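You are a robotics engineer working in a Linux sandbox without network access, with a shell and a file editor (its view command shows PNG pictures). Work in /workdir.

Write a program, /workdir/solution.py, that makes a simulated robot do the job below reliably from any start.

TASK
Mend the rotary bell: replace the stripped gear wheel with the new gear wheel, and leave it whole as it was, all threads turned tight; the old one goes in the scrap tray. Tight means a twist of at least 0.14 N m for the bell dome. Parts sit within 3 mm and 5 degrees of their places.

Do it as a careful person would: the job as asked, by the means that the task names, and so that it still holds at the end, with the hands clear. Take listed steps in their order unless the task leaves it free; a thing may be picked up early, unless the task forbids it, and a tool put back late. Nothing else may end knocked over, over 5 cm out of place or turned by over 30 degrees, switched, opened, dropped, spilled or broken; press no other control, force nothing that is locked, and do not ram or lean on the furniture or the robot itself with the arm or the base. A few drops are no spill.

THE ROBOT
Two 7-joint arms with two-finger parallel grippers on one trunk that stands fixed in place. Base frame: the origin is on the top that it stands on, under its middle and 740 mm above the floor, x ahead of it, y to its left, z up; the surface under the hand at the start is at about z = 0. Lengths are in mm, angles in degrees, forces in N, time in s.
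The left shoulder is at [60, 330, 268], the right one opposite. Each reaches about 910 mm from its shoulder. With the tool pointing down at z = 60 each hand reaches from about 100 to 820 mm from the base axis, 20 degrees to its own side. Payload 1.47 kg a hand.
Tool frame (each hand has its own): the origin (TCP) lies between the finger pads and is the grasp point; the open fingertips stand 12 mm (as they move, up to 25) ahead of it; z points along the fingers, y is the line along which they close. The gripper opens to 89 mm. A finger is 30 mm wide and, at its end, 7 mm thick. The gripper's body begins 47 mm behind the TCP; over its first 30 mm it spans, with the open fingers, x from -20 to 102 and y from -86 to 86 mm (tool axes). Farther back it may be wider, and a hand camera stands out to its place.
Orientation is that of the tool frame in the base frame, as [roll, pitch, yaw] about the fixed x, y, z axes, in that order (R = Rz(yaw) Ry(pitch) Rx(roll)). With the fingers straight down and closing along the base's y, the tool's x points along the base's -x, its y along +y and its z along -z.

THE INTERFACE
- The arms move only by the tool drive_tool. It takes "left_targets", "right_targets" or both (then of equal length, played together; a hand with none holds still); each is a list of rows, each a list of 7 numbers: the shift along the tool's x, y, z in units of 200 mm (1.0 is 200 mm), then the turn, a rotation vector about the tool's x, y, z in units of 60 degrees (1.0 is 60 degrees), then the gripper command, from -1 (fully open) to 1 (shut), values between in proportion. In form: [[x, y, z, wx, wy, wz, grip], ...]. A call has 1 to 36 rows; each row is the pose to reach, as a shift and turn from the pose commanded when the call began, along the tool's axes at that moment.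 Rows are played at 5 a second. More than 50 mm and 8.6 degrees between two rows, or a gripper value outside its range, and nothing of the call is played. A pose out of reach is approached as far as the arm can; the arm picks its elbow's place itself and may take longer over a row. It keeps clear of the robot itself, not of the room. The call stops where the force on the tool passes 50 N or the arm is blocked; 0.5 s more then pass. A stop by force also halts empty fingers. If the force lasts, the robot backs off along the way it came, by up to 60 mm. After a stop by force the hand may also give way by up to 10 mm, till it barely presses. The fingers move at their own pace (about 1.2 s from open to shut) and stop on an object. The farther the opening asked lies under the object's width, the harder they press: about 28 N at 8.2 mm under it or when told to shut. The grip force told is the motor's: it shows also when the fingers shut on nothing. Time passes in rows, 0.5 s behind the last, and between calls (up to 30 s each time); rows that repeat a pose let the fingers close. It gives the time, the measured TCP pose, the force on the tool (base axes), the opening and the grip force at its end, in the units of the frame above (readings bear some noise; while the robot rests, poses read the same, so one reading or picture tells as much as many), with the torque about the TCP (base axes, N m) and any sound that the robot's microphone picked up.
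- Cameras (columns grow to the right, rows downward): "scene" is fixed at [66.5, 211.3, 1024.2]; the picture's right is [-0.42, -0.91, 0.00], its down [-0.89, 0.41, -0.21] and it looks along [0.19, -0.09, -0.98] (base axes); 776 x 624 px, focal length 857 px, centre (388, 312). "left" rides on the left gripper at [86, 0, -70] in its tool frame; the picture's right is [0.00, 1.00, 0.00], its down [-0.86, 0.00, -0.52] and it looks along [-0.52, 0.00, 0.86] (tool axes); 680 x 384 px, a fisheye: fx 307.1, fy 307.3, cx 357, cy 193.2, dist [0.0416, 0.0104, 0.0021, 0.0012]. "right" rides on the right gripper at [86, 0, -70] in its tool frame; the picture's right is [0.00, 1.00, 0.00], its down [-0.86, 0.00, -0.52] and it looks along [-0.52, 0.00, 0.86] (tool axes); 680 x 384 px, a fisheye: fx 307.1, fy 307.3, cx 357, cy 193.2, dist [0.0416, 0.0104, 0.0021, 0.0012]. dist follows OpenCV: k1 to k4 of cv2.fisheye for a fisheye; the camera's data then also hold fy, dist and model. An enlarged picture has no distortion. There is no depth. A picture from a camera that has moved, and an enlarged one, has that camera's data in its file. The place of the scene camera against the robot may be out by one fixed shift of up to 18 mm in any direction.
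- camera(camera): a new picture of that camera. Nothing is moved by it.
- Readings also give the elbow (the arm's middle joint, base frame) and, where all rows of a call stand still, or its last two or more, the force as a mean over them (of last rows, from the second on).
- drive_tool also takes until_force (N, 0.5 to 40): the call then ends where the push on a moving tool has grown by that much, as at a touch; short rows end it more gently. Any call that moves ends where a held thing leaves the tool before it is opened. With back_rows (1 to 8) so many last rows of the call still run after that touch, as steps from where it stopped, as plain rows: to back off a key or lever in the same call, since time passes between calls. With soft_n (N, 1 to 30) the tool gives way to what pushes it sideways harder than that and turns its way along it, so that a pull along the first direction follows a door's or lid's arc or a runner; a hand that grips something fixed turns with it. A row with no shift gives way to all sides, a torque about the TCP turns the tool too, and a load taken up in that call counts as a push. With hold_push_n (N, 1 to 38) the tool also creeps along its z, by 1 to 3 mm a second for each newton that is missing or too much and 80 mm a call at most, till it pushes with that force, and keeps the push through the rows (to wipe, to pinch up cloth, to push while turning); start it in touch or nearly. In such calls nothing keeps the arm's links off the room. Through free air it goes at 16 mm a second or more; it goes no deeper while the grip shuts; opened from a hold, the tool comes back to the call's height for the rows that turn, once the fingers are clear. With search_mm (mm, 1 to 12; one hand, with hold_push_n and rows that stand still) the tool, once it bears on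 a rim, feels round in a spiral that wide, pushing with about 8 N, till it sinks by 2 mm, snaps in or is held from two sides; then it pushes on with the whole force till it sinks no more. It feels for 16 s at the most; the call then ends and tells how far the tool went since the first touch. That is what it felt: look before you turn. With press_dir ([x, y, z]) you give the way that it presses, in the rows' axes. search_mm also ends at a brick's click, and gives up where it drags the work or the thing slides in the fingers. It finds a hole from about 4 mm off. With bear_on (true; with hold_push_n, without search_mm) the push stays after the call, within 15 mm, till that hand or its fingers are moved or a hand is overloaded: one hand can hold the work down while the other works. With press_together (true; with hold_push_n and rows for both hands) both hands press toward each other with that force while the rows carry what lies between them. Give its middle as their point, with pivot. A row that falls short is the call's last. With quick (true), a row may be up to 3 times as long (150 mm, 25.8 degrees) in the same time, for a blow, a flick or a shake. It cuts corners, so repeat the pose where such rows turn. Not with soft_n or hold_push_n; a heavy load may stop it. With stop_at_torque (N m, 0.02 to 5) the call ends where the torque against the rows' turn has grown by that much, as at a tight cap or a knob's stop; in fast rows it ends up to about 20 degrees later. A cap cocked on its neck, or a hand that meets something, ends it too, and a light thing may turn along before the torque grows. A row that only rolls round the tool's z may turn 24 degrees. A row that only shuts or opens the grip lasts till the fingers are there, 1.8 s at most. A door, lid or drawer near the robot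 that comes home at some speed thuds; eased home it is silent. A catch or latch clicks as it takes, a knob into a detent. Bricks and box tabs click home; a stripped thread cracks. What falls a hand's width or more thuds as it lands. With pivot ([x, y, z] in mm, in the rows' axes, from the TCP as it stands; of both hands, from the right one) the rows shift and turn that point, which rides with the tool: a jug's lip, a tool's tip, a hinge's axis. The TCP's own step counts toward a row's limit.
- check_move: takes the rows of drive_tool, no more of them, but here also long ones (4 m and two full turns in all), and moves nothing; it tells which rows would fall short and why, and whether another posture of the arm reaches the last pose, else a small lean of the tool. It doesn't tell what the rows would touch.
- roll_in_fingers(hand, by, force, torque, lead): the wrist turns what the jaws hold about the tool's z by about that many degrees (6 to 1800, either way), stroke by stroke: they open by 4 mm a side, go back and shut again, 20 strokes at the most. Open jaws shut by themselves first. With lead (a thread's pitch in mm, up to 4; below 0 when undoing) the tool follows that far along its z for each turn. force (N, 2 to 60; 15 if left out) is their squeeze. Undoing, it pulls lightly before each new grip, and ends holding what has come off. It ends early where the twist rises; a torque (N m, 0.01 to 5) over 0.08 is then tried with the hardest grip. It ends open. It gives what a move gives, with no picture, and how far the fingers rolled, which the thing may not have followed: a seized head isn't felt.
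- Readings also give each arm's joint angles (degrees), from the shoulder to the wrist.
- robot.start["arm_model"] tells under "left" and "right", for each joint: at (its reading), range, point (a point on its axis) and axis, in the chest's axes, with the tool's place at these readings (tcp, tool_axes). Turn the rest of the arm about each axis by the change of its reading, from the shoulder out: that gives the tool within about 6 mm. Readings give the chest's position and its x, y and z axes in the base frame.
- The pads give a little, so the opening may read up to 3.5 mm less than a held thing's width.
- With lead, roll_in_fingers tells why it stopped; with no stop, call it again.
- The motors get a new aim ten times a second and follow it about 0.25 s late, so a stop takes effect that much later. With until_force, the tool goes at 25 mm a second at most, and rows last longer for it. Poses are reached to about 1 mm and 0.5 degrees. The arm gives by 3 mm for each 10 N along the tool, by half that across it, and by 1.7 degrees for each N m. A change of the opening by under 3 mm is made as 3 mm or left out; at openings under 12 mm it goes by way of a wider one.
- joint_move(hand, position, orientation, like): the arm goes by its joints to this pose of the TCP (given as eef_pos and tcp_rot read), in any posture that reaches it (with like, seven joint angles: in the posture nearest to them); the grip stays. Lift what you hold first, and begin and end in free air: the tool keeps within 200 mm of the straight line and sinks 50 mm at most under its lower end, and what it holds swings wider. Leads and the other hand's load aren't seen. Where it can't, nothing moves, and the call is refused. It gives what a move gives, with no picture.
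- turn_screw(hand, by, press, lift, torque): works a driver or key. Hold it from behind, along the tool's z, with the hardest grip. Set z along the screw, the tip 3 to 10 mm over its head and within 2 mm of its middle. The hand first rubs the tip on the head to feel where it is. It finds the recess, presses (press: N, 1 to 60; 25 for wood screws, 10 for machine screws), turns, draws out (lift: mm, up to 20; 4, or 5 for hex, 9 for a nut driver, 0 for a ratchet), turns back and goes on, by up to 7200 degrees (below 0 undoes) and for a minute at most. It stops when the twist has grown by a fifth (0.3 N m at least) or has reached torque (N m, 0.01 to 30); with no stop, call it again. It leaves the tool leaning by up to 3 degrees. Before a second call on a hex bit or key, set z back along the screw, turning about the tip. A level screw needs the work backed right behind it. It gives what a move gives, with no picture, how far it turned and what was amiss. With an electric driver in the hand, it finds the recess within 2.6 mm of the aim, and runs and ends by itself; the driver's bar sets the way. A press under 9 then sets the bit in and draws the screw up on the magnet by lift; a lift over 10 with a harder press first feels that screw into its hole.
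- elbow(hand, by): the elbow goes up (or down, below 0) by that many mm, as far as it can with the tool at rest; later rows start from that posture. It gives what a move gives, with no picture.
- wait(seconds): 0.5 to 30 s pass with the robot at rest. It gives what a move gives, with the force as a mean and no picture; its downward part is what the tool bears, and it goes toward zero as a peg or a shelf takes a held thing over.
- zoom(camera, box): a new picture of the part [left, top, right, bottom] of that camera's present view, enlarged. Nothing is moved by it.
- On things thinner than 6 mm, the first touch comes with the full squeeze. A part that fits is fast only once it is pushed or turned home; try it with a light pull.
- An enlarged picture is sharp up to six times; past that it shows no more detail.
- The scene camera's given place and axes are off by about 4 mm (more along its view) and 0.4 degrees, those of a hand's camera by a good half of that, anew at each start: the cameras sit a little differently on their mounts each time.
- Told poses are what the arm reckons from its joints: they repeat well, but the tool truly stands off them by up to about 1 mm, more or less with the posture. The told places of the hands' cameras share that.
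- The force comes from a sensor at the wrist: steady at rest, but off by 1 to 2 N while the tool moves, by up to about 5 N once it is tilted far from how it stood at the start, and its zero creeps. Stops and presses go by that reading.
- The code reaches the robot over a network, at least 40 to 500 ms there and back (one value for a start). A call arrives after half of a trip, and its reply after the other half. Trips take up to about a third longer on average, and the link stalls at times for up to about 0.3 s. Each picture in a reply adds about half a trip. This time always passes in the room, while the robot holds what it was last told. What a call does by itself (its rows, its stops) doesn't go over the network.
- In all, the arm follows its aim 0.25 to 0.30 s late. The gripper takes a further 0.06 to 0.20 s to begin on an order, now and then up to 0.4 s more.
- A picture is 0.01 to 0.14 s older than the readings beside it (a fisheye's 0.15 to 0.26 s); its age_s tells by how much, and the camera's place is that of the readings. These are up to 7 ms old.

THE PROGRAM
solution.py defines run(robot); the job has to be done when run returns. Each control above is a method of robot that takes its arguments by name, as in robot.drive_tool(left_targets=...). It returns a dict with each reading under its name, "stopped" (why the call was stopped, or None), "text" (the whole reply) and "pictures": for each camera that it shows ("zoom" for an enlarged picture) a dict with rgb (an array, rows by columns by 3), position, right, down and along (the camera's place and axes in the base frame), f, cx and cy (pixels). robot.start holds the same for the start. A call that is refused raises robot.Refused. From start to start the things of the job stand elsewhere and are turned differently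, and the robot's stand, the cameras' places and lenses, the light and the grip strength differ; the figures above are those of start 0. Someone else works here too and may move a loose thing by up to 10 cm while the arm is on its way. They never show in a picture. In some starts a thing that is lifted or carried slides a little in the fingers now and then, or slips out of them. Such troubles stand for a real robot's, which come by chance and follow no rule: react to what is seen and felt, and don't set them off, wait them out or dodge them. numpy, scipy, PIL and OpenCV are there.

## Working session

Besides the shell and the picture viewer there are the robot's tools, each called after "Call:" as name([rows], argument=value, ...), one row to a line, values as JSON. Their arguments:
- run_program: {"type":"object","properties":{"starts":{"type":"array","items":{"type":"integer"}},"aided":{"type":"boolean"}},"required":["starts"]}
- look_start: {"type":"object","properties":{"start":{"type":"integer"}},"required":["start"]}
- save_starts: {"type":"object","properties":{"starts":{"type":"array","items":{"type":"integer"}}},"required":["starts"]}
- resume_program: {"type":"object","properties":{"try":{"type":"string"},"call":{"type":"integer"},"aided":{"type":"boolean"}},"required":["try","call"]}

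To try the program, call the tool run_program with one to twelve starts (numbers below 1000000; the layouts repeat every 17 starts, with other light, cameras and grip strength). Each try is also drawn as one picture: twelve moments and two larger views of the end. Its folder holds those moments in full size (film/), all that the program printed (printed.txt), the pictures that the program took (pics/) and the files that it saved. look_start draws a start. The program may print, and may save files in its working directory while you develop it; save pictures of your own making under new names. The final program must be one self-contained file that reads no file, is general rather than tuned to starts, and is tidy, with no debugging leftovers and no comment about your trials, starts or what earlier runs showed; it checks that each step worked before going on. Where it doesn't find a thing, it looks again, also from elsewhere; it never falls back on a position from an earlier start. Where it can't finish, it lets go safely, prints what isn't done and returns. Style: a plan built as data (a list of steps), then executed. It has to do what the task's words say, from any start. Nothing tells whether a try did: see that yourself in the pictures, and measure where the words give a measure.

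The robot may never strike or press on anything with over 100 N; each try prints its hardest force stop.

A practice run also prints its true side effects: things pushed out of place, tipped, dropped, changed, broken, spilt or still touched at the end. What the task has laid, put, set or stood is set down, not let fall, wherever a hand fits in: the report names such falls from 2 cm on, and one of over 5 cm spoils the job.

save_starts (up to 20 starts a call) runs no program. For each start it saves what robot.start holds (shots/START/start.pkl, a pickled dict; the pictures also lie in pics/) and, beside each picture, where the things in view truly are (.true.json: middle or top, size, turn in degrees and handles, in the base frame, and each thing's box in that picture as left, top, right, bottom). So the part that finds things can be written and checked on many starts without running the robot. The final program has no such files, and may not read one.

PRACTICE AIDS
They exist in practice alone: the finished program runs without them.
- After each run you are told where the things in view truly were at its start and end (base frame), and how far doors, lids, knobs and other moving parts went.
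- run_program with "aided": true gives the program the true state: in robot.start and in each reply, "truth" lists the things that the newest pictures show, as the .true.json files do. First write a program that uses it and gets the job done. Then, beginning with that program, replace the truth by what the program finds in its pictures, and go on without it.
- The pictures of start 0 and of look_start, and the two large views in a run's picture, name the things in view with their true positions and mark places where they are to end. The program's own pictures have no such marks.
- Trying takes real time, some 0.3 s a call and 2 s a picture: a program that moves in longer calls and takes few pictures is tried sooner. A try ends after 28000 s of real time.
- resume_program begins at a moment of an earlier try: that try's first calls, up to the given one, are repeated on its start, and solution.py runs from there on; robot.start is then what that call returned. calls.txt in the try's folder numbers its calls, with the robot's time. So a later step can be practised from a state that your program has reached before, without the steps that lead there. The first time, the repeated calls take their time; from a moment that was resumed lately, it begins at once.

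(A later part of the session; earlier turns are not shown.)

Call:
run_program(starts=[4,7,10,11,13,14,15,16], aided=true)

```text
start 4: the program ran to its end; ended at 420 s after 225 calls; force stops 0; side effects: bell old was dropped, not set down; picture: runs/024_start4/film.png
truly, at the start (base frame, mm): new gear wheel middle [224.0, 12.0, 6.0], turned -27.0 degrees; bell dome middle [318.0, 20.0, 74.0], turned -90.0 degrees; bell scrap top [393.0, -22.0, 4.0], turned -85.0 degrees; bell leaflet middle [577.0, 124.0, 133.0], turned -92.0 degrees; bell parts board middle [388.0, 190.0, 10.0], turned -90.0 degrees; thumb lever middle [296.0, 36.0, 56.0], turned to -0.0 degrees (shut 0.0, open 24.0); blue plug middle [387.0, -288.0, 6.0], turned 90.0 degrees; scrap tray middle [393.0, -22.0, 13.0], turned -85.0 degrees; blue lead middle [288.0, -320.0, 3.0]; blue plug middle [387.0, -352.0, 6.0], turned 90.0 degrees; black plug middle [387.0, -398.0, 6.0], turned 90.0 degrees; pedal ball race middle [328.0, 550.0, 23.0], turned -90.0 degrees; black lead middle [288.0, -430.0, 3.0]; pedal ball race middle [265.0, 543.0, 23.0], turned -90.0 degrees; black plug middle [387.0, -462.0, 6.0], turned 90.0 degrees
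truly, at the end (base frame, mm): 
truly, parts that move: thumb lever turns from 0 (shut) to 24 (open) degrees: -0 at the start, -0 to -0 on the way, -0 at the end
[125] DROP retaining collar [205. -41. 132.] -> [206. -42. 132.] None
[148] DROP striker [226. -49. 118.] -> [ 210. -107.  118.] None
[176] DROP stripped gear wheel [326.  20. 142.] -> [386.  21. 142.] None
[202] DROP new gear wheel [324.  14. 142.] -> [366. -29. 142.] None
[225] DROP bell dome [326.  17. 142.] -> [381.  -7. 142.] None
calls 225 t 419.1

start 7: the program ran to its end; ended at 412 s after 247 calls; force stops 0; side effects: bell old was dropped, not set down; picture: runs/024_start7/film.png
truly, at the start (base frame, mm): new gear wheel middle [376.0, -73.0, 6.0], turned 9.0 degrees; bell dome middle [318.0, 20.0, 74.0], turned -90.0 degrees; bell scrap top [187.0, -157.0, 4.0], turned 50.0 degrees; bell leaflet middle [550.0, 69.0, 133.0], turned -93.0 degrees; bell parts board middle [388.0, 190.0, 10.0], turned -90.0 degrees; thumb lever middle [296.0, 36.0, 56.0], turned to -0.0 degrees (shut 0.0, open 24.0); blue plug middle [387.0, -288.0, 6.0], turned 90.0 degrees; scrap tray middle [187.0, -157.0, 13.0], turned 50.0 degrees; blue lead middle [288.0, -320.0, 3.0]; blue plug middle [387.0, -352.0, 6.0], turned 90.0 degrees; black plug middle [387.0, -398.0, 6.0], turned 90.0 degrees
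truly, at the end (base frame, mm): new gear wheel middle [377.0, -70.0, 6.0], turned 12.0 degrees; bell striker middle [231.0, 132.0, 9.0], turned -90.0 degrees; bell dome middle [332.0, 20.0, 62.0], turned -91.0 degrees; stripped gear wheel middle [244.0, -184.0, 6.0], turned -105.0 degrees; bell scrap top [187.0, -157.0, 4.0], turned 50.0 degrees; thumb lever middle [296.0, 36.0, 56.0], turned to -0.0 degrees (shut 0.0, open 24.0); bell parts board middle [388.0, 190.0, 10.0], turned -90.0 degrees; bell leaflet middle [550.0, 69.0, 133.0], turned -93.0 degrees; scrap tray middle [187.0, -157.0, 13.0], turned 50.0 degrees; blue plug middle [387.0, -288.0, 6.0], turned 90.0 degrees; black lead middle [287.0, -430.0, 3.0]; white plug middle [387.0, -507.0, 6.0], turned 90.0 degrees; black plug middle [387.0, -462.0, 6.0], turned 90.0 degrees; blue lead middle [288.0, -320.0, 3.0]; black plug middle [387.0, -398.0, 6.0], turned 90.0 degrees; blue plug middle [387.0, -352.0, 6.0], turned 90.0 degrees
truly, parts that move: thumb lever turns from 0 (shut) to 24 (open) degrees: -0 at the start, -0 to -0 on the way, -0 at the end
[117] DROP retaining collar [326.  21. 142.] -> [385.  33. 142.] ([327.0, 26.0, 59.0], 88.0, 0, [55.0, 63.0])
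[143] DROP striker [249. 109.  81.] -> [211. 155.  81.] ([231.0, 132.0, 9.0], -90.0, 0, [0.0, 18.0])
[178] DROP stripped gear wheel [ 338. -154.   87.] -> [ 298. -110.   87.] ([365.0, -85.0, 11.0], -64.0, 129, [-3.0, 24.0])
[211] DROP new gear wheel [ 288. -157.  108.] -> [ 348. -155.  108.] ([377.0, -70.0, 6.0], 12.0, 0, [0.0, 11.0])
[239] DROP bell dome [326.  22. 142.] -> [385.  35. 142.] ([332.0, 20.0, 62.0], -91.0, 63, [29.0, 95.0])
calls 247 t 411.6

start 10: the program ran to its end; ended at 339 s after 254 calls; force stops 0; side effects: bell old was dropped, not set down; picture: runs/024_start10/film.png
truly, at the start (base frame, mm): new gear wheel middle [166.0, 13.0, 6.0], turned -169.0 degrees; bell dome middle [268.0, 120.0, 74.0], turned -90.0 degrees; bell scrap top [331.0, -14.0, 4.0], turned -32.0 degrees; scrap tray middle [331.0, -14.0, 13.0], turned -32.0 degrees; bell leaflet middle [556.0, 148.0, 133.0], turned -95.0 degrees; blue plug middle [337.0, -188.0, 6.0], turned 90.0 degrees; thumb lever middle [246.0, 136.0, 56.0], turned to -0.0 degrees (shut 0.0, open 24.0); bell parts board middle [338.0, 290.0, 10.0], turned -90.0 degrees; blue plug middle [337.0, -252.0, 6.0], turned 90.0 degrees; blue lead middle [238.0, -220.0, 3.0]; black plug middle [337.0, -298.0, 6.0], turned 90.0 degrees
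truly, at the end (base frame, mm): new gear wheel middle [224.0, 78.0, 6.0], turned 66.0 degrees; bell striker middle [315.0, 143.0, 9.0], turned -57.0 degrees; retaining collar middle [174.0, 134.0, 4.0], turned -90.0 degrees; bell dome middle [286.0, 491.0, 14.0], turned -145.0 degrees; stripped gear wheel middle [331.0, 106.0, 9.0], turned 20.0 degrees; bell scrap top [331.0, -14.0, 4.0], turned -32.0 degrees; pedal ball race middle [278.0, 650.0, 23.0], turned -90.0 degrees; pedal ball race middle [215.0, 643.0, 23.0], turned -90.0 degrees; bell parts board middle [338.0, 290.0, 10.0], turned -90.0 degrees; pedal reflector middle [278.0, 720.0, 40.0], turned -90.0 degrees; pedal parts board middle [243.0, 705.0, 13.0], turned -90.0 degrees; end plate middle [213.0, 735.0, 24.0], turned -90.0 degrees; pedal reflector middle [278.0, 770.0, 40.0], turned 90.0 degrees; white plug middle [337.0, -407.0, 6.0], turned 90.0 degrees; thumb lever middle [246.0, 136.0, 56.0], turned to -0.0 degrees (shut 0.0, open 24.0); black plug middle [337.0, -362.0, 6.0], turned 90.0 degrees
truly, parts that move: thumb lever turns from 0 (shut) to 24 (open) degrees: -0 at the start, -0 to -0 on the way, -0 at the end
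[122] DROP retaining collar [174. 133.  78.] -> [175. 132.  78.] ([174.0, 134.0, 4.0], -90.0, 0, [0.0, 8.0])
[148] DROP striker [276. 117. 142.] -> [333.  98. 142.] ([315.0, 143.0, 9.0], -57.0, 180, [0.0, 18.0])
[181] DROP stripped gear wheel [273. 126. 142.] -> [304. 177. 142.] ([331.0, 106.0, 9.0], 20.0, 90, [-4.0, 22.0])
[212] DROP new gear wheel [263. 114. 142.] -> [222.  70. 142.] ([224.0, 78.0, 6.0], 66.0, 180, [0.0, 11.0])
[245] DROP bell dome [289. 427. 107.] -> [231. 441. 107.] ([286.0, 491.0, 14.0], -145.0, 0, [0.0, 29.0])
calls 254 t 338.5

start 11: the program ran to its end; ended at 345 s after 242 calls; force stops 0; side effects: bell old was dropped, not set down; picture: runs/024_start11/film.png
truly, at the start (base frame, mm): new gear wheel middle [350.0, -137.0, 6.0], turned -29.0 degrees; bell dome middle [318.0, -30.0, 74.0], turned -90.0 degrees; bell scrap top [412.0, -8.0, 4.0], turned -166.0 degrees; blue plug middle [387.0, -338.0, 6.0], turned 90.0 degrees; blue plug middle [387.0, -402.0, 6.0], turned 90.0 degrees; blue lead middle [288.0, -370.0, 3.0]; thumb lever middle [296.0, -14.0, 56.0], turned to -0.0 degrees (shut 0.0, open 24.0); black plug middle [387.0, -448.0, 6.0], turned 90.0 degrees; bell parts board middle [388.0, 140.0, 10.0], turned -90.0 degrees; black lead middle [288.0, -480.0, 3.0]; scrap tray middle [412.0, -8.0, 13.0], turned -166.0 degrees; black plug middle [387.0, -512.0, 6.0], turned 90.0 degrees; bell leaflet middle [608.0, -25.0, 133.0], turned -94.0 degrees; white plug middle [387.0, -557.0, 6.0], turned 90.0 degrees
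truly, at the end (base frame, mm): new gear wheel middle [207.0, 7.0, 6.0], turned -27.0 degrees; bell striker middle [396.0, -40.0, 11.0], turned -20.0 degrees; retaining collar middle [223.0, 47.0, 4.0], turned -90.0 degrees; bell dome middle [292.0, 120.0, 14.0], turned -101.0 degrees; stripped gear wheel middle [441.0, 53.0, 7.0], turned 41.0 degrees; bell scrap top [412.0, -8.0, 4.0], turned -166.0 degrees; bell parts board middle [388.0, 140.0, 10.0], turned -90.0 degrees; thumb lever middle [296.0, -14.0, 56.0], turned to -0.0 degrees (shut 0.0, open 24.0); scrap tray middle [412.0, -8.0, 13.0], turned -166.0 degrees; black lead middle [288.0, -480.0, 3.0]; bell leaflet middle [608.0, -25.0, 133.0], turned -94.0 degrees; black plug middle [387.0, -512.0, 6.0], turned 90.0 degrees; black plug middle [387.0, -448.0, 6.0], turned 90.0 degrees; blue lead middle [288.0, -370.0, 3.0]; white plug middle [387.0, -557.0, 6.0], turned 90.0 degrees; blue plug middle [387.0, -402.0, 6.0], turned 90.0 degrees
truly, parts that move: thumb lever turns from 0 (shut) to 24 (open) degrees: -0 at the start, -0 to -0 on the way, -0 at the end
[112] DROP retaining collar [238.  66. 110.] -> [202.  18. 110.] ([223.0, 47.0, 4.0], -90.0, 0, [0.0, 8.0])
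[141] DROP striker [323. -36. 142.] -> [362. -81. 142.] ([396.0, -40.0, 11.0], -20.0, 76, [-2.0, 24.0])
[171] DROP stripped gear wheel [316. -22. 142.] -> [304.  37. 142.] ([441.0, 53.0, 7.0], 41.0, 48, [-6.0, 20.0])
[199] DROP new gear wheel [312. -24. 142.] -> [272.  21. 142.] ([207.0, 7.0, 6.0], -27.0, 180, [0.0, 11.0])
[233] DROP bell dome [291. 119. 105.] -> [290. 121. 105.] ([292.0, 120.0, 14.0], -101.0, 0, [0.0, 29.0])
calls 242 t 344.7

start 13: the program ran to its end; ended at 379 s after 243 calls; force stops 0; side effects: none; picture: runs/024_start13/film.png
truly, at the start (base frame, mm): new gear wheel middle [171.0, 39.0, 6.0], turned 118.0 degrees; bell dome middle [318.0, 70.0, 74.0], turned -90.0 degrees; bell scrap top [365.0, -69.0, 4.0], turned -34.0 degrees; scrap tray middle [365.0, -69.0, 13.0], turned -34.0 degrees; bell parts board middle [388.0, 240.0, 10.0], turned -90.0 degrees; thumb lever middle [296.0, 86.0, 56.0], turned to -0.0 degrees (shut 0.0, open 24.0); blue plug middle [387.0, -238.0, 6.0], turned 90.0 degrees; bell leaflet middle [615.0, 80.0, 133.0], turned -90.0 degrees; blue lead middle [288.0, -270.0, 3.0]; blue plug middle [387.0, -302.0, 6.0], turned 90.0 degrees; black plug middle [387.0, -348.0, 6.0], turned 90.0 degrees; black lead middle [288.0, -380.0, 3.0]; black plug middle [387.0, -412.0, 6.0], turned 90.0 degrees; pedal ball race middle [328.0, 600.0, 23.0], turned -90.0 degrees
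truly, at the end (base frame, mm): new gear wheel middle [228.0, 7.0, 6.0], turned -161.0 degrees; bell striker middle [220.0, -21.0, 8.0], turned -63.0 degrees; retaining collar middle [324.0, 52.0, 12.0], turned 90.0 degrees; bell dome middle [332.0, 71.0, 62.0], turned -90.0 degrees; stripped gear wheel middle [418.0, 24.0, 6.0], turned -91.0 degrees; bell scrap top [365.0, -69.0, 4.0], turned -34.0 degrees; thumb lever middle [296.0, 86.0, 56.0], turned to -0.0 degrees (shut 0.0, open 24.0); scrap tray middle [365.0, -69.0, 13.0], turned -34.0 degrees; bell parts board middle [388.0, 240.0, 10.0], turned -90.0 degrees; bell leaflet middle [615.0, 80.0, 133.0], turned -90.0 degrees; blue plug middle [387.0, -238.0, 6.0], turned 90.0 degrees; black lead middle [288.0, -380.0, 3.0]; white plug middle [387.0, -457.0, 6.0], turned 90.0 degrees; blue lead middle [288.0, -270.0, 3.0]; black plug middle [387.0, -412.0, 6.0], turned 90.0 degrees; black plug middle [387.0, -348.0, 6.0], turned 90.0 degrees
truly, parts that move: thumb lever turns from 0 (shut) to 24 (open) degrees: -0 at the start, -0 to -0 on the way, -0 at the end
[109] DROP retaining collar [326.  69. 142.] -> [384.  54. 142.] ([324.0, 52.0, 12.0], 90.0, 0, [8.0, 16.0])
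[137] DROP striker [238. -22. 131.] -> [237. -23. 131.] ([220.0, -24.0, 8.0], -90.0, 90, [-3.0, 19.0])
[173] DROP stripped gear wheel [419.  25. 122.] -> [418.  27. 122.] ([418.0, 24.0, 6.0], -91.0, 0, [0.0, 11.0])
[204] DROP new gear wheel [320.  79. 142.] -> [332. 138. 142.] ([228.0, 7.0, 6.0], -161.0, 180, [0.0, 11.0])
[235] DROP bell dome [323.  77. 142.] -> [364. 121. 142.] ([332.0, 71.0, 62.0], -90.0, 63, [29.0, 95.0])
calls 243 t 378.2

start 14: the program ran to its end; ended at 352 s after 234 calls; force stops 0; side effects: bell old was dropped, not set down; picture: runs/024_start14/film.png
truly, at the start (base frame, mm): new gear wheel middle [426.0, 110.0, 6.0], turned 130.0 degrees; bell dome middle [318.0, 170.0, 74.0], turned -90.0 degrees; bell scrap top [284.0, -58.0, 4.0], turned 95.0 degrees; blue plug middle [387.0, -138.0, 6.0], turned 90.0 degrees; scrap tray middle [284.0, -58.0, 13.0], turned 95.0 degrees; blue plug middle [387.0, -202.0, 6.0], turned 90.0 degrees; blue lead middle [288.0, -170.0, 3.0]; black plug middle [387.0, -248.0, 6.0], turned 90.0 degrees; thumb lever middle [296.0, 186.0, 56.0], turned to -0.0 degrees (shut 0.0, open 24.0); bell leaflet middle [603.0, 154.0, 133.0], turned -87.0 degrees; bell parts board middle [388.0, 340.0, 10.0], turned -90.0 degrees; black lead middle [288.0, -280.0, 3.0]; black plug middle [387.0, -312.0, 6.0], turned 90.0 degrees; white plug middle [387.0, -357.0, 6.0], turned 90.0 degrees; pedal ball race middle [328.0, 700.0, 23.0], turned -90.0 degrees
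truly, at the end (base frame, mm): new gear wheel middle [207.0, 319.0, 7.0], turned 130.0 degrees; bell striker middle [403.0, 34.0, 9.0], turned -103.0 degrees; retaining collar middle [424.0, -62.0, 6.0], turned 174.0 degrees; bell dome middle [329.0, 169.0, 63.0], turned -115.0 degrees; stripped gear wheel middle [358.0, 199.0, 7.0], turned -34.0 degrees; bell scrap top [284.0, -58.0, 4.0], turned 95.0 degrees; thumb lever middle [296.0, 186.0, 56.0], turned to -0.0 degrees (shut 0.0, open 24.0); bell parts board middle [388.0, 340.0, 10.0], turned -90.0 degrees; scrap tray middle [284.0, -58.0, 13.0], turned 95.0 degrees; bell leaflet middle [603.0, 154.0, 133.0], turned -87.0 degrees; blue plug middle [387.0, -138.0, 6.0], turned 90.0 degrees; blue lead middle [288.0, -170.0, 3.0]; white plug middle [387.0, -357.0, 6.0], turned 90.0 degrees; blue plug middle [387.0, -202.0, 6.0], turned 90.0 degrees; black lead middle [288.0, -280.0, 3.0]; black plug middle [387.0, -312.0, 6.0], turned 90.0 degrees
truly, parts that move: thumb lever turns from 0 (shut) to 24 (open) degrees: -0 at the start, -0 to -0 on the way, -0 at the end
[110] DROP retaining collar [321. 163. 142.] -> [347. 109. 142.] ([424.0, -62.0, 6.0], 174.0, 90, [-2.0, 13.0])
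[138] DROP striker [374.  26. 102.] -> [434.  30. 102.] ([403.0, 34.0, 9.0], -103.0, 180, [0.0, 18.0])
[172] DROP stripped gear wheel [325. 169. 142.] -> [385. 161. 142.] ([358.0, 199.0, 7.0], -34.0, 48, [-6.0, 20.0])
[203] DROP new gear wheel [260. 317.  93.] -> [261. 316.  93.] ([207.0, 319.0, 7.0], 130.0, 48, [-6.0, 20.0])
[207] x new gear wheel the hand did not get to [207. 319.  77.]: out of reach
[226] DROP bell dome [311. 166. 142.] -> [263. 130. 142.] ([329.0, 169.0, 63.0], -115.0, 59, [20.0, 105.0])
calls 234 t 352.0

start 15: the program ran to its end; ended at 361 s after 221 calls; force stops 0; side effects: bell old was dropped, not set down; picture: runs/024_start15/film.png
truly, at the start (base frame, mm): new gear wheel middle [378.0, 73.0, 6.0], turned -79.0 degrees; bell dome middle [318.0, 20.0, 74.0], turned -90.0 degrees; bell scrap top [269.0, -171.0, 4.0], turned 136.0 degrees; bell leaflet middle [586.0, 62.0, 133.0], turned -99.0 degrees; bell parts board middle [388.0, 190.0, 10.0], turned -90.0 degrees; blue plug middle [387.0, -288.0, 6.0], turned 90.0 degrees; thumb lever middle [296.0, 36.0, 56.0], turned to -0.0 degrees (shut 0.0, open 24.0); blue plug middle [387.0, -352.0, 6.0], turned 90.0 degrees; scrap tray middle [269.0, -171.0, 13.0], turned 136.0 degrees; blue lead middle [288.0, -320.0, 3.0]; black plug middle [387.0, -398.0, 6.0], turned 90.0 degrees; black plug middle [387.0, -462.0, 6.0], turned 90.0 degrees; black lead middle [288.0, -430.0, 3.0]; white plug middle [387.0, -507.0, 6.0], turned 90.0 degrees
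truly, at the end (base frame, mm): new gear wheel middle [150.0, 43.0, 6.0], turned -88.0 degrees; bell striker middle [245.0, 155.0, 7.0], turned -72.0 degrees; retaining collar middle [412.0, 52.0, 4.0], turned -97.0 degrees; bell dome middle [131.0, 76.0, 14.0], turned -141.0 degrees; stripped gear wheel middle [172.0, -20.0, 7.0], turned 19.0 degrees; bell scrap top [269.0, -171.0, 4.0], turned 136.0 degrees; thumb lever middle [296.0, 36.0, 56.0], turned to -0.0 degrees (shut 0.0, open 24.0); scrap tray middle [269.0, -171.0, 13.0], turned 136.0 degrees; bell parts board middle [388.0, 190.0, 10.0], turned -90.0 degrees; black lead middle [288.0, -430.0, 3.0]; white plug middle [387.0, -507.0, 6.0], turned 90.0 degrees; black plug middle [387.0, -462.0, 6.0], turned 90.0 degrees; black plug middle [387.0, -398.0, 6.0], turned 90.0 degrees; bell leaflet middle [586.0, 62.0, 133.0], turned -99.0 degrees; blue lead middle [288.0, -320.0, 3.0]; blue plug middle [387.0, -352.0, 6.0], turned 90.0 degrees
truly, parts that move: thumb lever turns from 0 (shut) to 24 (open) degrees: -0 at the start, -0 to -0 on the way, -0 at the end
[114] DROP retaining collar [325.  23. 142.] -> [380.  46. 142.] ([412.0, 52.0, 4.0], -97.0, 0, [0.0, 8.0])
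[140] DROP striker [315.  27. 142.] -> [299.  85. 142.] ([245.0, 155.0, 7.0], -72.0, 73, [-6.0, 20.0])
[174] DROP stripped gear wheel [321.  13. 142.] -> [346. -42. 142.] ([172.0, -20.0, 7.0], 19.0, 48, [-6.0, 20.0])
[205] DROP new gear wheel [310.  21. 142.] -> [250.  30. 142.] ([150.0, 43.0, 6.0], -88.0, 180, [0.0, 11.0])
[221] x bell dome no search
calls 221 t 360.4

start 16: the program ran to its end; ended at 104 s after 72 calls; force stops 0; side effects: none; picture: runs/024_start16/film.png
truly, at the start (base frame, mm): new gear wheel middle [181.0, 42.0, 6.0], turned -90.0 degrees; bell dome middle [268.0, 70.0, 74.0], turned -90.0 degrees; bell scrap top [315.0, -65.0, 4.0], turned -144.0 degrees; scrap tray middle [315.0, -65.0, 13.0], turned -144.0 degrees; bell parts board middle [338.0, 240.0, 10.0], turned -90.0 degrees; bell leaflet middle [543.0, 98.0, 133.0], turned -85.0 degrees; thumb lever middle [246.0, 86.0, 56.0], turned to -0.0 degrees (shut 0.0, open 24.0); blue plug middle [337.0, -238.0, 6.0], turned 90.0 degrees; blue plug middle [337.0, -302.0, 6.0], turned 90.0 degrees; blue lead middle [238.0, -270.0, 3.0]; black plug middle [337.0, -348.0, 6.0], turned 90.0 degrees; black plug middle [337.0, -412.0, 6.0], turned 90.0 degrees; black lead middle [237.0, -380.0, 3.0]; pedal ball race middle [278.0, 600.0, 23.0], turned -90.0 degrees
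truly, at the end (base frame, mm): new gear wheel middle [181.0, 42.0, 6.0], turned -90.0 degrees; bell dome middle [268.0, 70.0, 74.0], turned -90.0 degrees; bell scrap top [315.0, -65.0, 4.0], turned -144.0 degrees; bell leaflet middle [552.0, 99.0, 133.0], turned -87.0 degrees; bell parts board middle [338.0, 240.0, 10.0], turned -90.0 degrees; thumb lever middle [246.0, 86.0, 56.0], turned to -0.0 degrees (shut 0.0, open 24.0); white plug middle [337.0, -457.0, 6.0], turned 90.0 degrees; black plug middle [337.0, -412.0, 6.0], turned 90.0 degrees; black lead middle [237.0, -380.0, 3.0]; scrap tray middle [315.0, -65.0, 13.0], turned -144.0 degrees; black plug middle [337.0, -348.0, 6.0], turned 90.0 degrees; blue plug middle [337.0, -302.0, 6.0], turned 90.0 degrees; blue lead middle [238.0, -270.0, 3.0]; pedal ball race middle [278.0, 600.0, 23.0], turned -90.0 degrees; blue plug middle [337.0, -238.0, 6.0], turned 90.0 degrees
truly, parts that move: thumb lever turns from 0 (shut) to 24 (open) degrees: -0 at the start, -0 to -0 on the way, -0 at the end
[32] measure the bell: the dome's outline is not clear
[42] measure the bell: the dome's outline is not clear
[52] measure the bell: the dome's outline is not clear
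[62] measure the bell: the dome's outline is not clear
[72] measure the bell: the dome's outline is not clear
calls 72 t 103.9
```

```bash
cd /workdir; ls; ls dev dev/src; wc -l dev/src/*; ls runs | tail -30
```

```text
dev
pics
runs
shots
solution.py
start0
dev:
ba.py
build.sh
cals.pkl
dbg.py
geo.py
lg.sh
mont.py
old
shapefit.py
shapefit1.py
shapefit2.py
sol.py
src
t_dome.py
t_gear.py
t_hand.py
t_survey.py
t_x.py
util.py
vt.py
x_drop.py
x_search.py
xlib.py

dev/src:
a_geometry.py
b_shapes.py
c_vision.py
d_survey.py
e_arm.py
f_job.py
   93 dev/src/a_geometry.py
  114 dev/src/b_shapes.py
  185 dev/src/c_vision.py
   82 dev/src/d_survey.py
  149 dev/src/e_arm.py
  615 dev/src/f_job.py
 1238 total
019_start22
019_start23
019_start24
019_start25
019_start26
020_start0
020_start1
020_start17
021_start0
022_start0
023_start10
023_start11
023_start12
023_start13
023_start2
023_start3
023_start4
023_start5
023_start6
023_start7
023_start8
023_start9
024_start10
024_start11
024_start13
024_start14
024_start15
024_start16
024_start4
024_start7
```

```bash
cd /workdir; cat dev/src/a_geometry.py dev/src/b_shapes.py
```

```text
"""Mend the rotary bell: swap its stripped gear wheel for the new one.

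The left arm does the whole job and finds everything with its hand camera.
Lengths are in mm, angles in degrees, forces in N and twists in N m.
"""
import math
from dataclasses import dataclass
from typing import Callable

import cv2
import numpy as np
from scipy.ndimage import map_coordinates
from scipy.spatial.transform import Rotation


# ------------------------------------------------------------------ geometry

def turn(x=0.0, y=0.0, z=0.0):
    """The rotation matrix of a rotation vector."""
    return Rotation.from_rotvec([x, y, z], degrees=True).as_matrix()


def turn_vector(matrix):
    return Rotation.from_matrix(matrix).as_rotvec(degrees=True)


def wrap(angle, period=360.0):
    """The same angle, as near to zero as the period allows."""
    return (angle + period / 2) % period - period / 2


def heading(angle):
    """The level unit vector at this yaw."""
    return np.array([math.cos(math.radians(angle)), math.sin(math.radians(angle)), 0.0])


def distance(a, b):
    """The level distance between two points."""
    return math.hypot(a[0] - b[0], a[1] - b[1])


class Pose:
    """A rigid frame: origin p and axes R."""

    def __init__(self, p=(0, 0, 0), R=None):
        self.p = np.array(p, float)
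        self.R = np.eye(3) if R is None else np.array(R, float)

    def __matmul__(self, other):
        return Pose(self.apply(other.p), self.R @ other.R)

    def apply(self, points):
        return np.asarray(points, float) @ self.R.T + self.p

    def inverse(self):
        return Pose(-self.R.T @ self.p, self.R.T)

    def shifted(self, shift):
        return Pose(self.p + shift, self.R)

    def raised(self, rise):
        return self.shifted([0, 0, rise])

    def at_height(self, z):
        return self.raised(z - self.p[2])

    def spun(self, angle):
        return Pose(self.p, turn(z=angle) @ self.R)

    @property
    def yaw(self):
        return math.degrees(math.atan2(self.R[1, 0], self.R[0, 0]))

    @property
    def tilt(self):
        return math.degrees(math.acos(min(1.0, self.R[2, 2])))


def upright(point, yaw=0.0):
    return Pose(point, turn(z=yaw))


def hand_pose(point, yaw):
    """The tool pointing straight down; its camera stands out opposite to heading(yaw)."""
    return Pose(point, turn(z=yaw) @ np.diag([-1.0, 1.0, -1.0]))


def fingertip_lead(opening):
    """How far the fingertips stand ahead of the TCP at this opening."""
    return float(np.interp(opening, [0, 12, 20, 30, 40, 58, 70, 89],
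                           [24.6, 25.3, 25.6, 25.1, 24.4, 21.7, 18.8, 12.3]))


# -------------------------------------------------------------------- shapes
# An outline gives the edges of a thing that an eye sees, as rows of
# [point, tangent] in the thing's own frame (origin in the middle of its foot).

def arc(radius, z, facing=0.0, span=180.0, count=32, centre=(0, 0)):
    angles = np.radians(facing + span * ((2 * np.arange(count) + 1) / count - 1))
    cos, sin, zero = np.cos(angles), np.sin(angles), np.zeros(count)
    return np.stack([centre[0] + radius * cos, centre[1] + radius * sin, zero + z,
                     -sin, cos, zero], axis=1)


def line(start, end, count):
    start, end = np.array(start, float), np.array(end, float)
    points = start + np.outer((np.arange(count) + 0.5) / count, end - start)
    return np.hstack([points, np.tile((end - start) / np.linalg.norm(end - start), (count, 1))])


def bearing(eye, centre=(0, 0)):
    return math.degrees(math.atan2(eye[1] - centre[1], eye[0] - centre[0]))


def flanks(radius, low, high, eye, count=4, centre=(0, 0)):
    """The two contour lines of an upright cylinder."""
    side = math.degrees(math.acos(min(1.0, radius / max(distance(eye, centre), 1e-6))))
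    feet = [np.array([*centre, 0]) + radius * heading(bearing(eye, centre) + s) for s in (side, -side)]
    return np.vstack([line(foot + [0, 0, low], foot + [0, 0, high], count) for foot in feet])


def dome_outline(eye):
    """The near rim of the skirt and the contour of the half ellipsoid above it."""
    radii, middle = np.array([28.93, 28.93, 18.0]), np.array([0, 0, 10.2])
    ray = (eye - middle) / radii
    reach = np.linalg.norm(ray)
    across = heading(bearing(eye) + 90)
    up = np.cross(ray / reach, across)
    angles = np.radians(np.linspace(-8, 188, 90))[:, None]
    rim = np.cos(angles) * across + np.sin(angles) * up
    points = middle + radii * (ray / reach ** 2 + math.sqrt(1 - 1 / reach ** 2) * rim)
    tangents = radii * (np.cos(angles) * up - np.sin(angles) * across) / radii[0]
    return np.vstack([np.hstack([points, tangents]), arc(radii[0], 0, bearing(eye), 68, 64)])


def collar_outline(eye):
    near = bearing(eye)
    return np.vstack([arc(6.0, 7.57, near + 180, 80, 28), arc(6.0, 0.2, near, 70, 26),
                      arc(3.42, 8.0, near, 110, 22), flanks(6.0, 0.8, 7.4, eye)])


def striker_outline(eye):
    """Its bar lies along x, with a washer at each end."""
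    edges = [arc(3.0, 15.3, bearing(eye), 80, 10)]
    for side in (-1, 1):
        centre = (17.05 * side, 0)
        edges += [arc(5.3, 17.0, centre=centre), arc(2.14, 17.0, count=14, centre=centre),
                  arc(7.95, 15.3, 90 * side, 42, 10)]
    return np.vstack(edges)


TOOTH_PITCH = 360 / 26


def gear_teeth(z):
    edges = []
    for angle in np.arange(26) * TOOTH_PITCH:
        out, across, level = heading(angle), heading(angle + 90), np.array([0, 0, z])
        edges += [arc(10.37, z, angle, count=1), arc(8.89, z, angle + TOOTH_PITCH / 2, count=1)]
        edges += [line(level + 9.0 * out + 0.71 * side * across, level + 10.0 * out + 0.47 * side * across, 1)
                  for side in (-1, 1)]
    return np.vstack(edges)


GEAR_TOP = np.vstack([gear_teeth(11.0), arc(2.27, 11.0, count=24)])
GEAR_UNDERSIDE = gear_teeth(5.1)


def gear_outline(eye):
    """The toothed wheel; the small pinion that it stands on is hidden under it."""
    facing = GEAR_UNDERSIDE[:, :3] @ heading(bearing(eye)) > 7.5
    return np.vstack([GEAR_TOP, GEAR_UNDERSIDE[facing]])


def peg_outline(eye, height, centre=(0, 0)):
    return np.vstack([arc(1.52, height, count=16, centre=centre), arc(2.2, 0, bearing(eye, centre), 70, 8, centre),
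                      flanks(2.2, 0.3, height - 0.8, eye, round(height), centre)])


BOARD_TOP = 10.0
PEGS = {"low peg": (-51.3, 3.2), "middle peg": (-9.7, 5.2), "tall peg": (44.6, 10.2)}


def board_outline(eye):
    """The top face, with its length along x, and the pegs on it (place along x, height)."""
    edges = []
    for side in (-1, 1):
        edges += [line([-66, 29.8 * side, BOARD_TOP], [66, 29.8 * side, BOARD_TOP], 40),
                  line([69.9 * side, -26, BOARD_TOP], [69.9 * side, 26, BOARD_TOP], 24)]
    for along, height in PEGS.values():
        edges.append(peg_outline(eye, height, (along, 0)) + [0, 0, BOARD_TOP, 0, 0, 0])
    return np.vstack(edges)


POST_TOP = 84.8


def base_outline(eye):
    """The opened bell, with x toward the gear's pin: rim, lever rivet and tip of the post."""
    return np.vstack([arc(25.96, 57.76, 66, 140, 60), arc(24.55, 57.76, 66, 140, 40),
                      arc(2.07, 57.7, count=30, centre=(-9.2, -10.05)), arc(1.54, POST_TOP, count=16)])


def base_and_collar_outline(eye):
    return np.vstack([base_outline(eye), collar_outline(eye - [0, 0, 71]) + [0, 0, 71, 0, 0, 0]])
```

```bash
cd /workdir; cat dev/src/c_vision.py dev/src/d_survey.py
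```

```text
# -------------------------------------------------------------------- vision

CAMERA_MOUNT = Pose([85.8, 0, -70.7], turn(y=-31.13) @ turn(z=90))


class View:
    """A picture of the hand camera and the pose it was taken from."""

    def __init__(self, picture, correction, opening):
        axes = np.array([picture["right"], picture["down"], picture["along"]], float).T
        self.told = Pose(picture["position"], Rotation.from_matrix(axes).as_matrix())
        self.tool = self.told @ CAMERA_MOUNT.inverse()
        self.camera = self.told @ correction
        self.opening = opening
        self.focal = np.array([picture["f"], picture.get("fy", picture["f"])], float)
        self.centre = np.array([picture["cx"], picture["cy"]], float) - 0.5
        self.distortion = picture["dist"] if picture.get("model") == "fisheye" else None
        self.rgb = np.asarray(picture["rgb"], np.float32)
        smooth = cv2.GaussianBlur(np.log(self.rgb + 20), (0, 0), 1.5)
        dv, du = np.gradient(smooth, axis=(0, 1))
        self.tensor = np.stack([(du * du).sum(2), 2 * (du * dv).sum(2), (dv * dv).sum(2)], axis=-1)
        self.grain = max(float(np.median(np.sqrt(self.tensor[..., 0] + self.tensor[..., 2]))), 1e-3)

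    def project(self, points, camera=None):
        camera = camera or self.camera
        local = (points - camera.p) @ camera.R
        plane = local[..., :2] / np.maximum(local[..., 2:], 1e-3)
        if self.distortion is not None:
            radius = np.linalg.norm(plane, axis=-1, keepdims=True) + 1e-9
            angle = np.arctan(radius)
            plane = plane * angle * np.polyval([*self.distortion[::-1], 1], angle ** 2) / radius
        return plane * self.focal + self.centre

    def scale(self, point):
        """Pixels to the millimetre at this point."""
        return self.focal[0] / np.linalg.norm(point - self.camera.p)

    def sees(self, points):
        """Which points lie in the picture and are not behind a finger."""
        pixels = self.project(points)
        inside = ((pixels > 4) & (pixels < np.array(self.rgb.shape[1::-1]) - 5)).all(axis=-1)
        x, y, z = np.moveaxis(self.tool.inverse().apply(points) - CAMERA_MOUNT.p, -1, 0)
        enters = (CAMERA_MOUNT.p[0] - 16) / np.maximum(-x, 1e-3)
        leaves = np.minimum((fingertip_lead(self.opening) + 1.5 - CAMERA_MOUNT.p[2]) / np.maximum(z, 1e-3), 1)
        return inside & ((enters > leaves) | (np.abs(y) * leaves < self.opening / 2 - 0.2))

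    def edges(self, outline, pose):
        """The outline's points in sight (thing's frame) and their normals in the picture."""
        edges = outline(pose.inverse().apply(self.camera.p))
        edges = edges[self.sees(pose.apply(edges[:, :3]))]
        along = (self.project(pose.apply(edges[:, :3] + 0.1 * edges[:, 3:]))
                 - self.project(pose.apply(edges[:, :3])))
        along /= np.linalg.norm(along, axis=1, keepdims=True) + 1e-9
        return edges[:, :3], along[:, ::-1] * [1, -1]

    def evidence(self, tensor, nu, nv):
        """The contrast across this normal, and from 0 to 1 how much it looks like such an edge."""
        uu, uv, vv = np.moveaxis(tensor, -1, 0)
        across = np.sqrt(np.maximum(uu * nu * nu + uv * nu * nv + vv * nv * nv, 0))
        along = np.sqrt(np.maximum(uu * nv * nv - uv * nu * nv + vv * nu * nu, 0))
        excess = np.maximum(across - 1.5 * along, 0)
        return across, excess / (excess + 1.5 * self.grain)

    def nearest_edges(self, pixels, normals, reach):
        """For each pixel, the offset along its normal to the likeliest edge, and that edge's weight."""
        offsets = np.arange(-math.ceil(reach) - 1, math.ceil(reach) + 1.5)
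        samples = pixels[:, None] + offsets[None, :, None] * normals[:, None]
        tensor = np.stack([map_coordinates(self.tensor[..., k], [samples[..., 1], samples[..., 0]],
                                           order=1, mode="nearest") for k in range(3)], axis=-1)
        across, weight = self.evidence(tensor, normals[:, :1], normals[:, 1:])
        before, here, after = across[:, :-2], across[:, 1:-1], across[:, 2:]
        weight = weight[:, 1:-1] * ((here >= before) & (here > after))
        offset = offsets[1:-1] + 0.5 * (before - after) / np.minimum(before - 2 * here + after, -1e-9)
        best = np.arange(len(pixels)), np.argmax(weight / (1 + np.minimum(offset / reach, 9) ** 2), axis=1)
        return np.clip(offset[best], -reach - 1, reach + 1), weight[best]


@dataclass
class Fit:
    pose: Pose
    score: float
    camera_change: Pose


def grid(*spans, step):
    """All shifts within these half-widths along x, y and z."""
    axes = [np.arange(-round(span / step), round(span / step) + 1) * step for span in spans]
    return np.stack(np.meshgrid(*axes), axis=-1).reshape(-1, 3)


def scan(view, outline, poses, shifts, step):
    """For each pose, how well its outline lies on edges at the best shift, and the pose so shifted."""
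    blur = max(1.0, 0.5 * step * view.scale(poses[0].p))
    directions = np.radians(np.arange(12) * 15.0)
    maps = np.stack([cv2.GaussianBlur(view.evidence(view.tensor, math.cos(a), math.sin(a))[1], (0, 0), blur)
                     for a in directions])
    maps[:, [0, -1], :] = maps[:, :, [0, -1]] = 0
    limit = np.array(maps.shape[:0:-1]) - 1
    found = []
    for pose in poses:
        points, normals = view.edges(outline, pose)
        if len(points) < 12:
            found.append((0.0, pose))
            continue
        bins = np.round(np.degrees(np.arctan2(normals[:, 1], normals[:, 0])) / 15).astype(int) % 12
        pixels = np.clip(np.round(view.project(pose.apply(points) + shifts[:, None])), 0, limit).astype(int)
        scores = maps[bins, pixels[..., 1], pixels[..., 0]].mean(axis=1)
        found.append((scores.max(), pose.shifted(shifts[scores.argmax()])))
    return found


def match(view, outline, poses, spans, spread, step=0.5, axes=np.eye(3), expected=None):
    """The best fit of an outline within these spans of any of the poses."""
    found = sorted(scan(view, outline, poses, grid(*spans, step=step) @ axes.T, step), key=lambda item: -item[0])
    fits = [refine([view], outline, pose, spread, axes, expected=expected) for _, pose in found[:4]]
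    return max(fits, key=lambda fit: fit.score)


def refine(views, outline, pose, spread, axes=np.eye(3), expected=None,
           camera_spread=(0,) * 6, camera_shift=(0, 0, 0), reaches=(0.8, 0.5, 0.35, 0.25, 0.25)):
    """Pulls an outline onto the edges in the views.

    spread tells how far the pose may lie from the expected one in shift and
    turn along the axes; camera_spread does so for the camera on its mount.
    """
    spread = np.array([*spread, *camera_spread], float)
    free = np.flatnonzero(spread)
    origin = expected or pose
    state = np.array([*(axes.T @ (pose.p - origin.p)), *(axes.T @ turn_vector(pose.R @ origin.R.T)),
                      *camera_shift, 0, 0, 0])

    def unpack(x):
        return (Pose(origin.p + axes @ x[:3], turn(*(axes @ x[3:6])) @ origin.R),
                Pose(x[6:9], turn(*x[9:])))

    def misfit(x):
        moved, change = unpack(x)
        return np.concatenate([
            ((view.project(moved.apply(points), view.camera @ change) - targets) * normals).sum(axis=1) / scale
            for view, scale, points, normals, targets in matches])

    for reach in reaches:
        pose, change = unpack(state)
        matches, weights = [], []
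        for view in views:
            points, normals = view.edges(outline, pose)
            pixels, scale = view.project(pose.apply(points), view.camera @ change), view.scale(pose.p)
            offsets, weight = view.nearest_edges(pixels, normals, max(reach * scale, 2.0))
            matches.append((view, scale, points, normals, pixels + offsets[:, None] * normals))
            weights.append(weight)
        weights = np.concatenate(weights)
        if len(weights) < 12:
            return Fit(pose, 0.0, change)
        errors = misfit(state)
        slopes = np.stack([(misfit(state + 0.01 * np.eye(12)[k]) - errors) / 0.01 for k in free], axis=1)
        for _ in range(4):
            trust = 6000 * len(views) / len(weights) * weights / (1 + (3 * errors / reach) ** 2)
            step = -np.linalg.solve((slopes.T * trust) @ slopes + np.diag(spread[free] ** -2),
                                    slopes.T @ (trust * errors) + state[free] * spread[free] ** -2)
            state[free] += step
            errors = errors + slopes @ step
    tolerance = max(0.15, 1.2 / views[0].scale(pose.p))
    pose, change = unpack(state)
    return Fit(pose, float(np.mean(weights * np.exp(-0.5 * (errors / tolerance) ** 2))), change)


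def calibrate(views, outline, guess):
    """Finds a round thing and the camera's unknown place on its mount from views at several yaws."""
    depths = np.arange(-18, 18.1, 1.5)
    scans = []
    for view in views:
        ray = (guess.p - view.camera.p) / (guess.p - view.camera.p)[2]
        scans.append(scan(view, outline, [guess.shifted(ray * depth) for depth in depths],
                          grid(16, 16, 0, step=0.6), 0.6))
    fits = []
    for index in np.argsort([-sum(score for score, _ in level) for level in zip(*scans)])[:4]:
        slopes = np.vstack([np.hstack([np.eye(3)[:, :2], -view.camera.R]) for view in views])
        seen = np.concatenate([found[index][1].p - guess.p for found in scans])
        answer = np.linalg.lstsq(slopes, seen, rcond=None)[0]
        fits.append(refine(views, outline, guess.shifted([*answer[:2], 0]), (9, 9, 0, 0, 0, 0),
                           camera_spread=(2.5, 2.5, 4, 0.05, 0.05, 0.05), camera_shift=answer[2:],
                           reaches=(1.5, 1.0, 0.6, 0.4, 0.3)))
    return max(fits, key=lambda fit: fit.score)


# -------------------------------------------------------------- colour survey

CELL = 2.0
MAP_X, MAP_Y = np.arange(-20, 640, CELL), np.arange(-460, 580, CELL)
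MAP_POINTS = np.stack(np.meshgrid(MAP_X, MAP_Y, [0.0], indexing="ij"), axis=-1)[:, :, 0]

# Each tint is (log red/green, log blue/green) less that of the table top, and a tolerance.
TINTS = {"table": ((0.0, 0.0), 0.11), "pale": ((0.29, -0.27), 0.17), "wood": ((0.55, -0.65), 0.24),
         "red": ((1.45, -0.2), 0.6), "brass": ((0.53, -1.3), 0.4), "brown": ((0.7, -0.77), 0.25)}


def disc(radius):
    cells = np.arange(-int(radius / CELL), int(radius / CELL) + 1) * CELL
    return (np.hypot(*np.meshgrid(cells, cells)) <= radius).astype(np.uint8)


def share_within(mask, radius):
    """For each cell, the share of the cells within this radius that are in the mask."""
    return cv2.filter2D(mask.astype(np.float32), -1, disc(radius) / disc(radius).sum())


def clearance(mask):
    """For each cell, how far it is to the nearest cell in the mask."""
    return CELL * cv2.distanceTransform((~mask).astype(np.uint8), cv2.DIST_L2, 5)


def map_cell(points):
    cells = np.round((np.asarray(points)[..., :2] - MAP_POINTS[0, 0, :2]) / CELL).astype(int)
    return tuple(np.moveaxis(np.clip(cells, 0, [len(MAP_X) - 1, len(MAP_Y) - 1]), -1, 0))


def map_box(pose, length, width):
    return (np.abs(pose.inverse().apply(MAP_POINTS)[..., :2]) < [length / 2, width / 2]).all(axis=-1)


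def map_range(point):
    return np.linalg.norm(MAP_POINTS[..., :2] - point[:2], axis=-1)


class TopView:
    """A wide view laid flat on the level plane at height z."""

    def __init__(self, view, z):
        points = MAP_POINTS + [0, 0, z]
        local = view.camera.inverse().apply(points)
        self.seen = (view.sees(points) & (local[..., 2] > 0.6 * np.linalg.norm(local, axis=-1))
                     & (local[..., 1] < 0.07 * local[..., 2]))
        pixels = view.project(points).astype(np.float32)
        rgb = cv2.remap(cv2.GaussianBlur(view.rgb, (0, 0), 0.7), pixels[..., 0], pixels[..., 1], cv2.INTER_LINEAR)
        red, green, blue = np.moveaxis(np.log(rgb + 4), -1, 0)
        colour = np.stack([red - green, blue - green, green], axis=-1)
        blueness = (blue - red)[self.seen]
        self.colour = colour - np.median(colour[self.seen][blueness >= np.percentile(blueness, 60)], axis=0)

    def mask(self, tint):
        centre, tolerance = TINTS[tint]
        darkest, brightest = {"table": (-0.7, 0.4), "pale": (-0.1, 2.0)}.get(tint, (-1.6, 1.0))
        return (self.seen & (np.linalg.norm(self.colour[..., :2] - centre, axis=-1) < tolerance)
                & (self.colour[..., 2] > darkest) & (self.colour[..., 2] < brightest))

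    def spots(self, tint, radius):
        """The middles of small patches of this tint, the likeliest first."""
        mask = self.mask(tint)
        inner, outer = 0.85 * radius, 1.7 * radius + 6
        score = share_within(mask, inner) - np.abs(share_within(mask, outer) * outer ** 2 / radius ** 2 - 1) / 3
        score = cv2.GaussianBlur(score, (0, 0), 0.15 * radius / CELL + 0.5)
        peaks = (score > 0.3) & (score == cv2.dilate(score, disc(2 * radius)))
        return MAP_POINTS[peaks][np.argsort(-score[peaks])]

    def oblong(self, tint, length, width):
        """The pose (x along its length) of a wholly seen patch of this tint and size, or None."""
        mask = cv2.morphologyEx(self.mask(tint).astype(np.uint8), cv2.MORPH_CLOSE, disc(4))
        mask = cv2.morphologyEx(mask, cv2.MORPH_OPEN, disc(4))
        margin = clearance(~self.seen)
        for contour in cv2.findContours(mask, cv2.RETR_EXTERNAL, cv2.CHAIN_APPROX_NONE)[0]:
            (column, row), sides, angle = cv2.minAreaRect(contour)
            misfit = abs(max(sides) * CELL - length) / length + abs(min(sides) * CELL - width) / width
            if misfit < 0.35 and margin[contour[:, 0, 1], contour[:, 0, 0]].min() > 2 * CELL:
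                return upright(MAP_POINTS[round(row), round(column)], 90 * (sides[0] > sides[1]) - angle)
        return None
```

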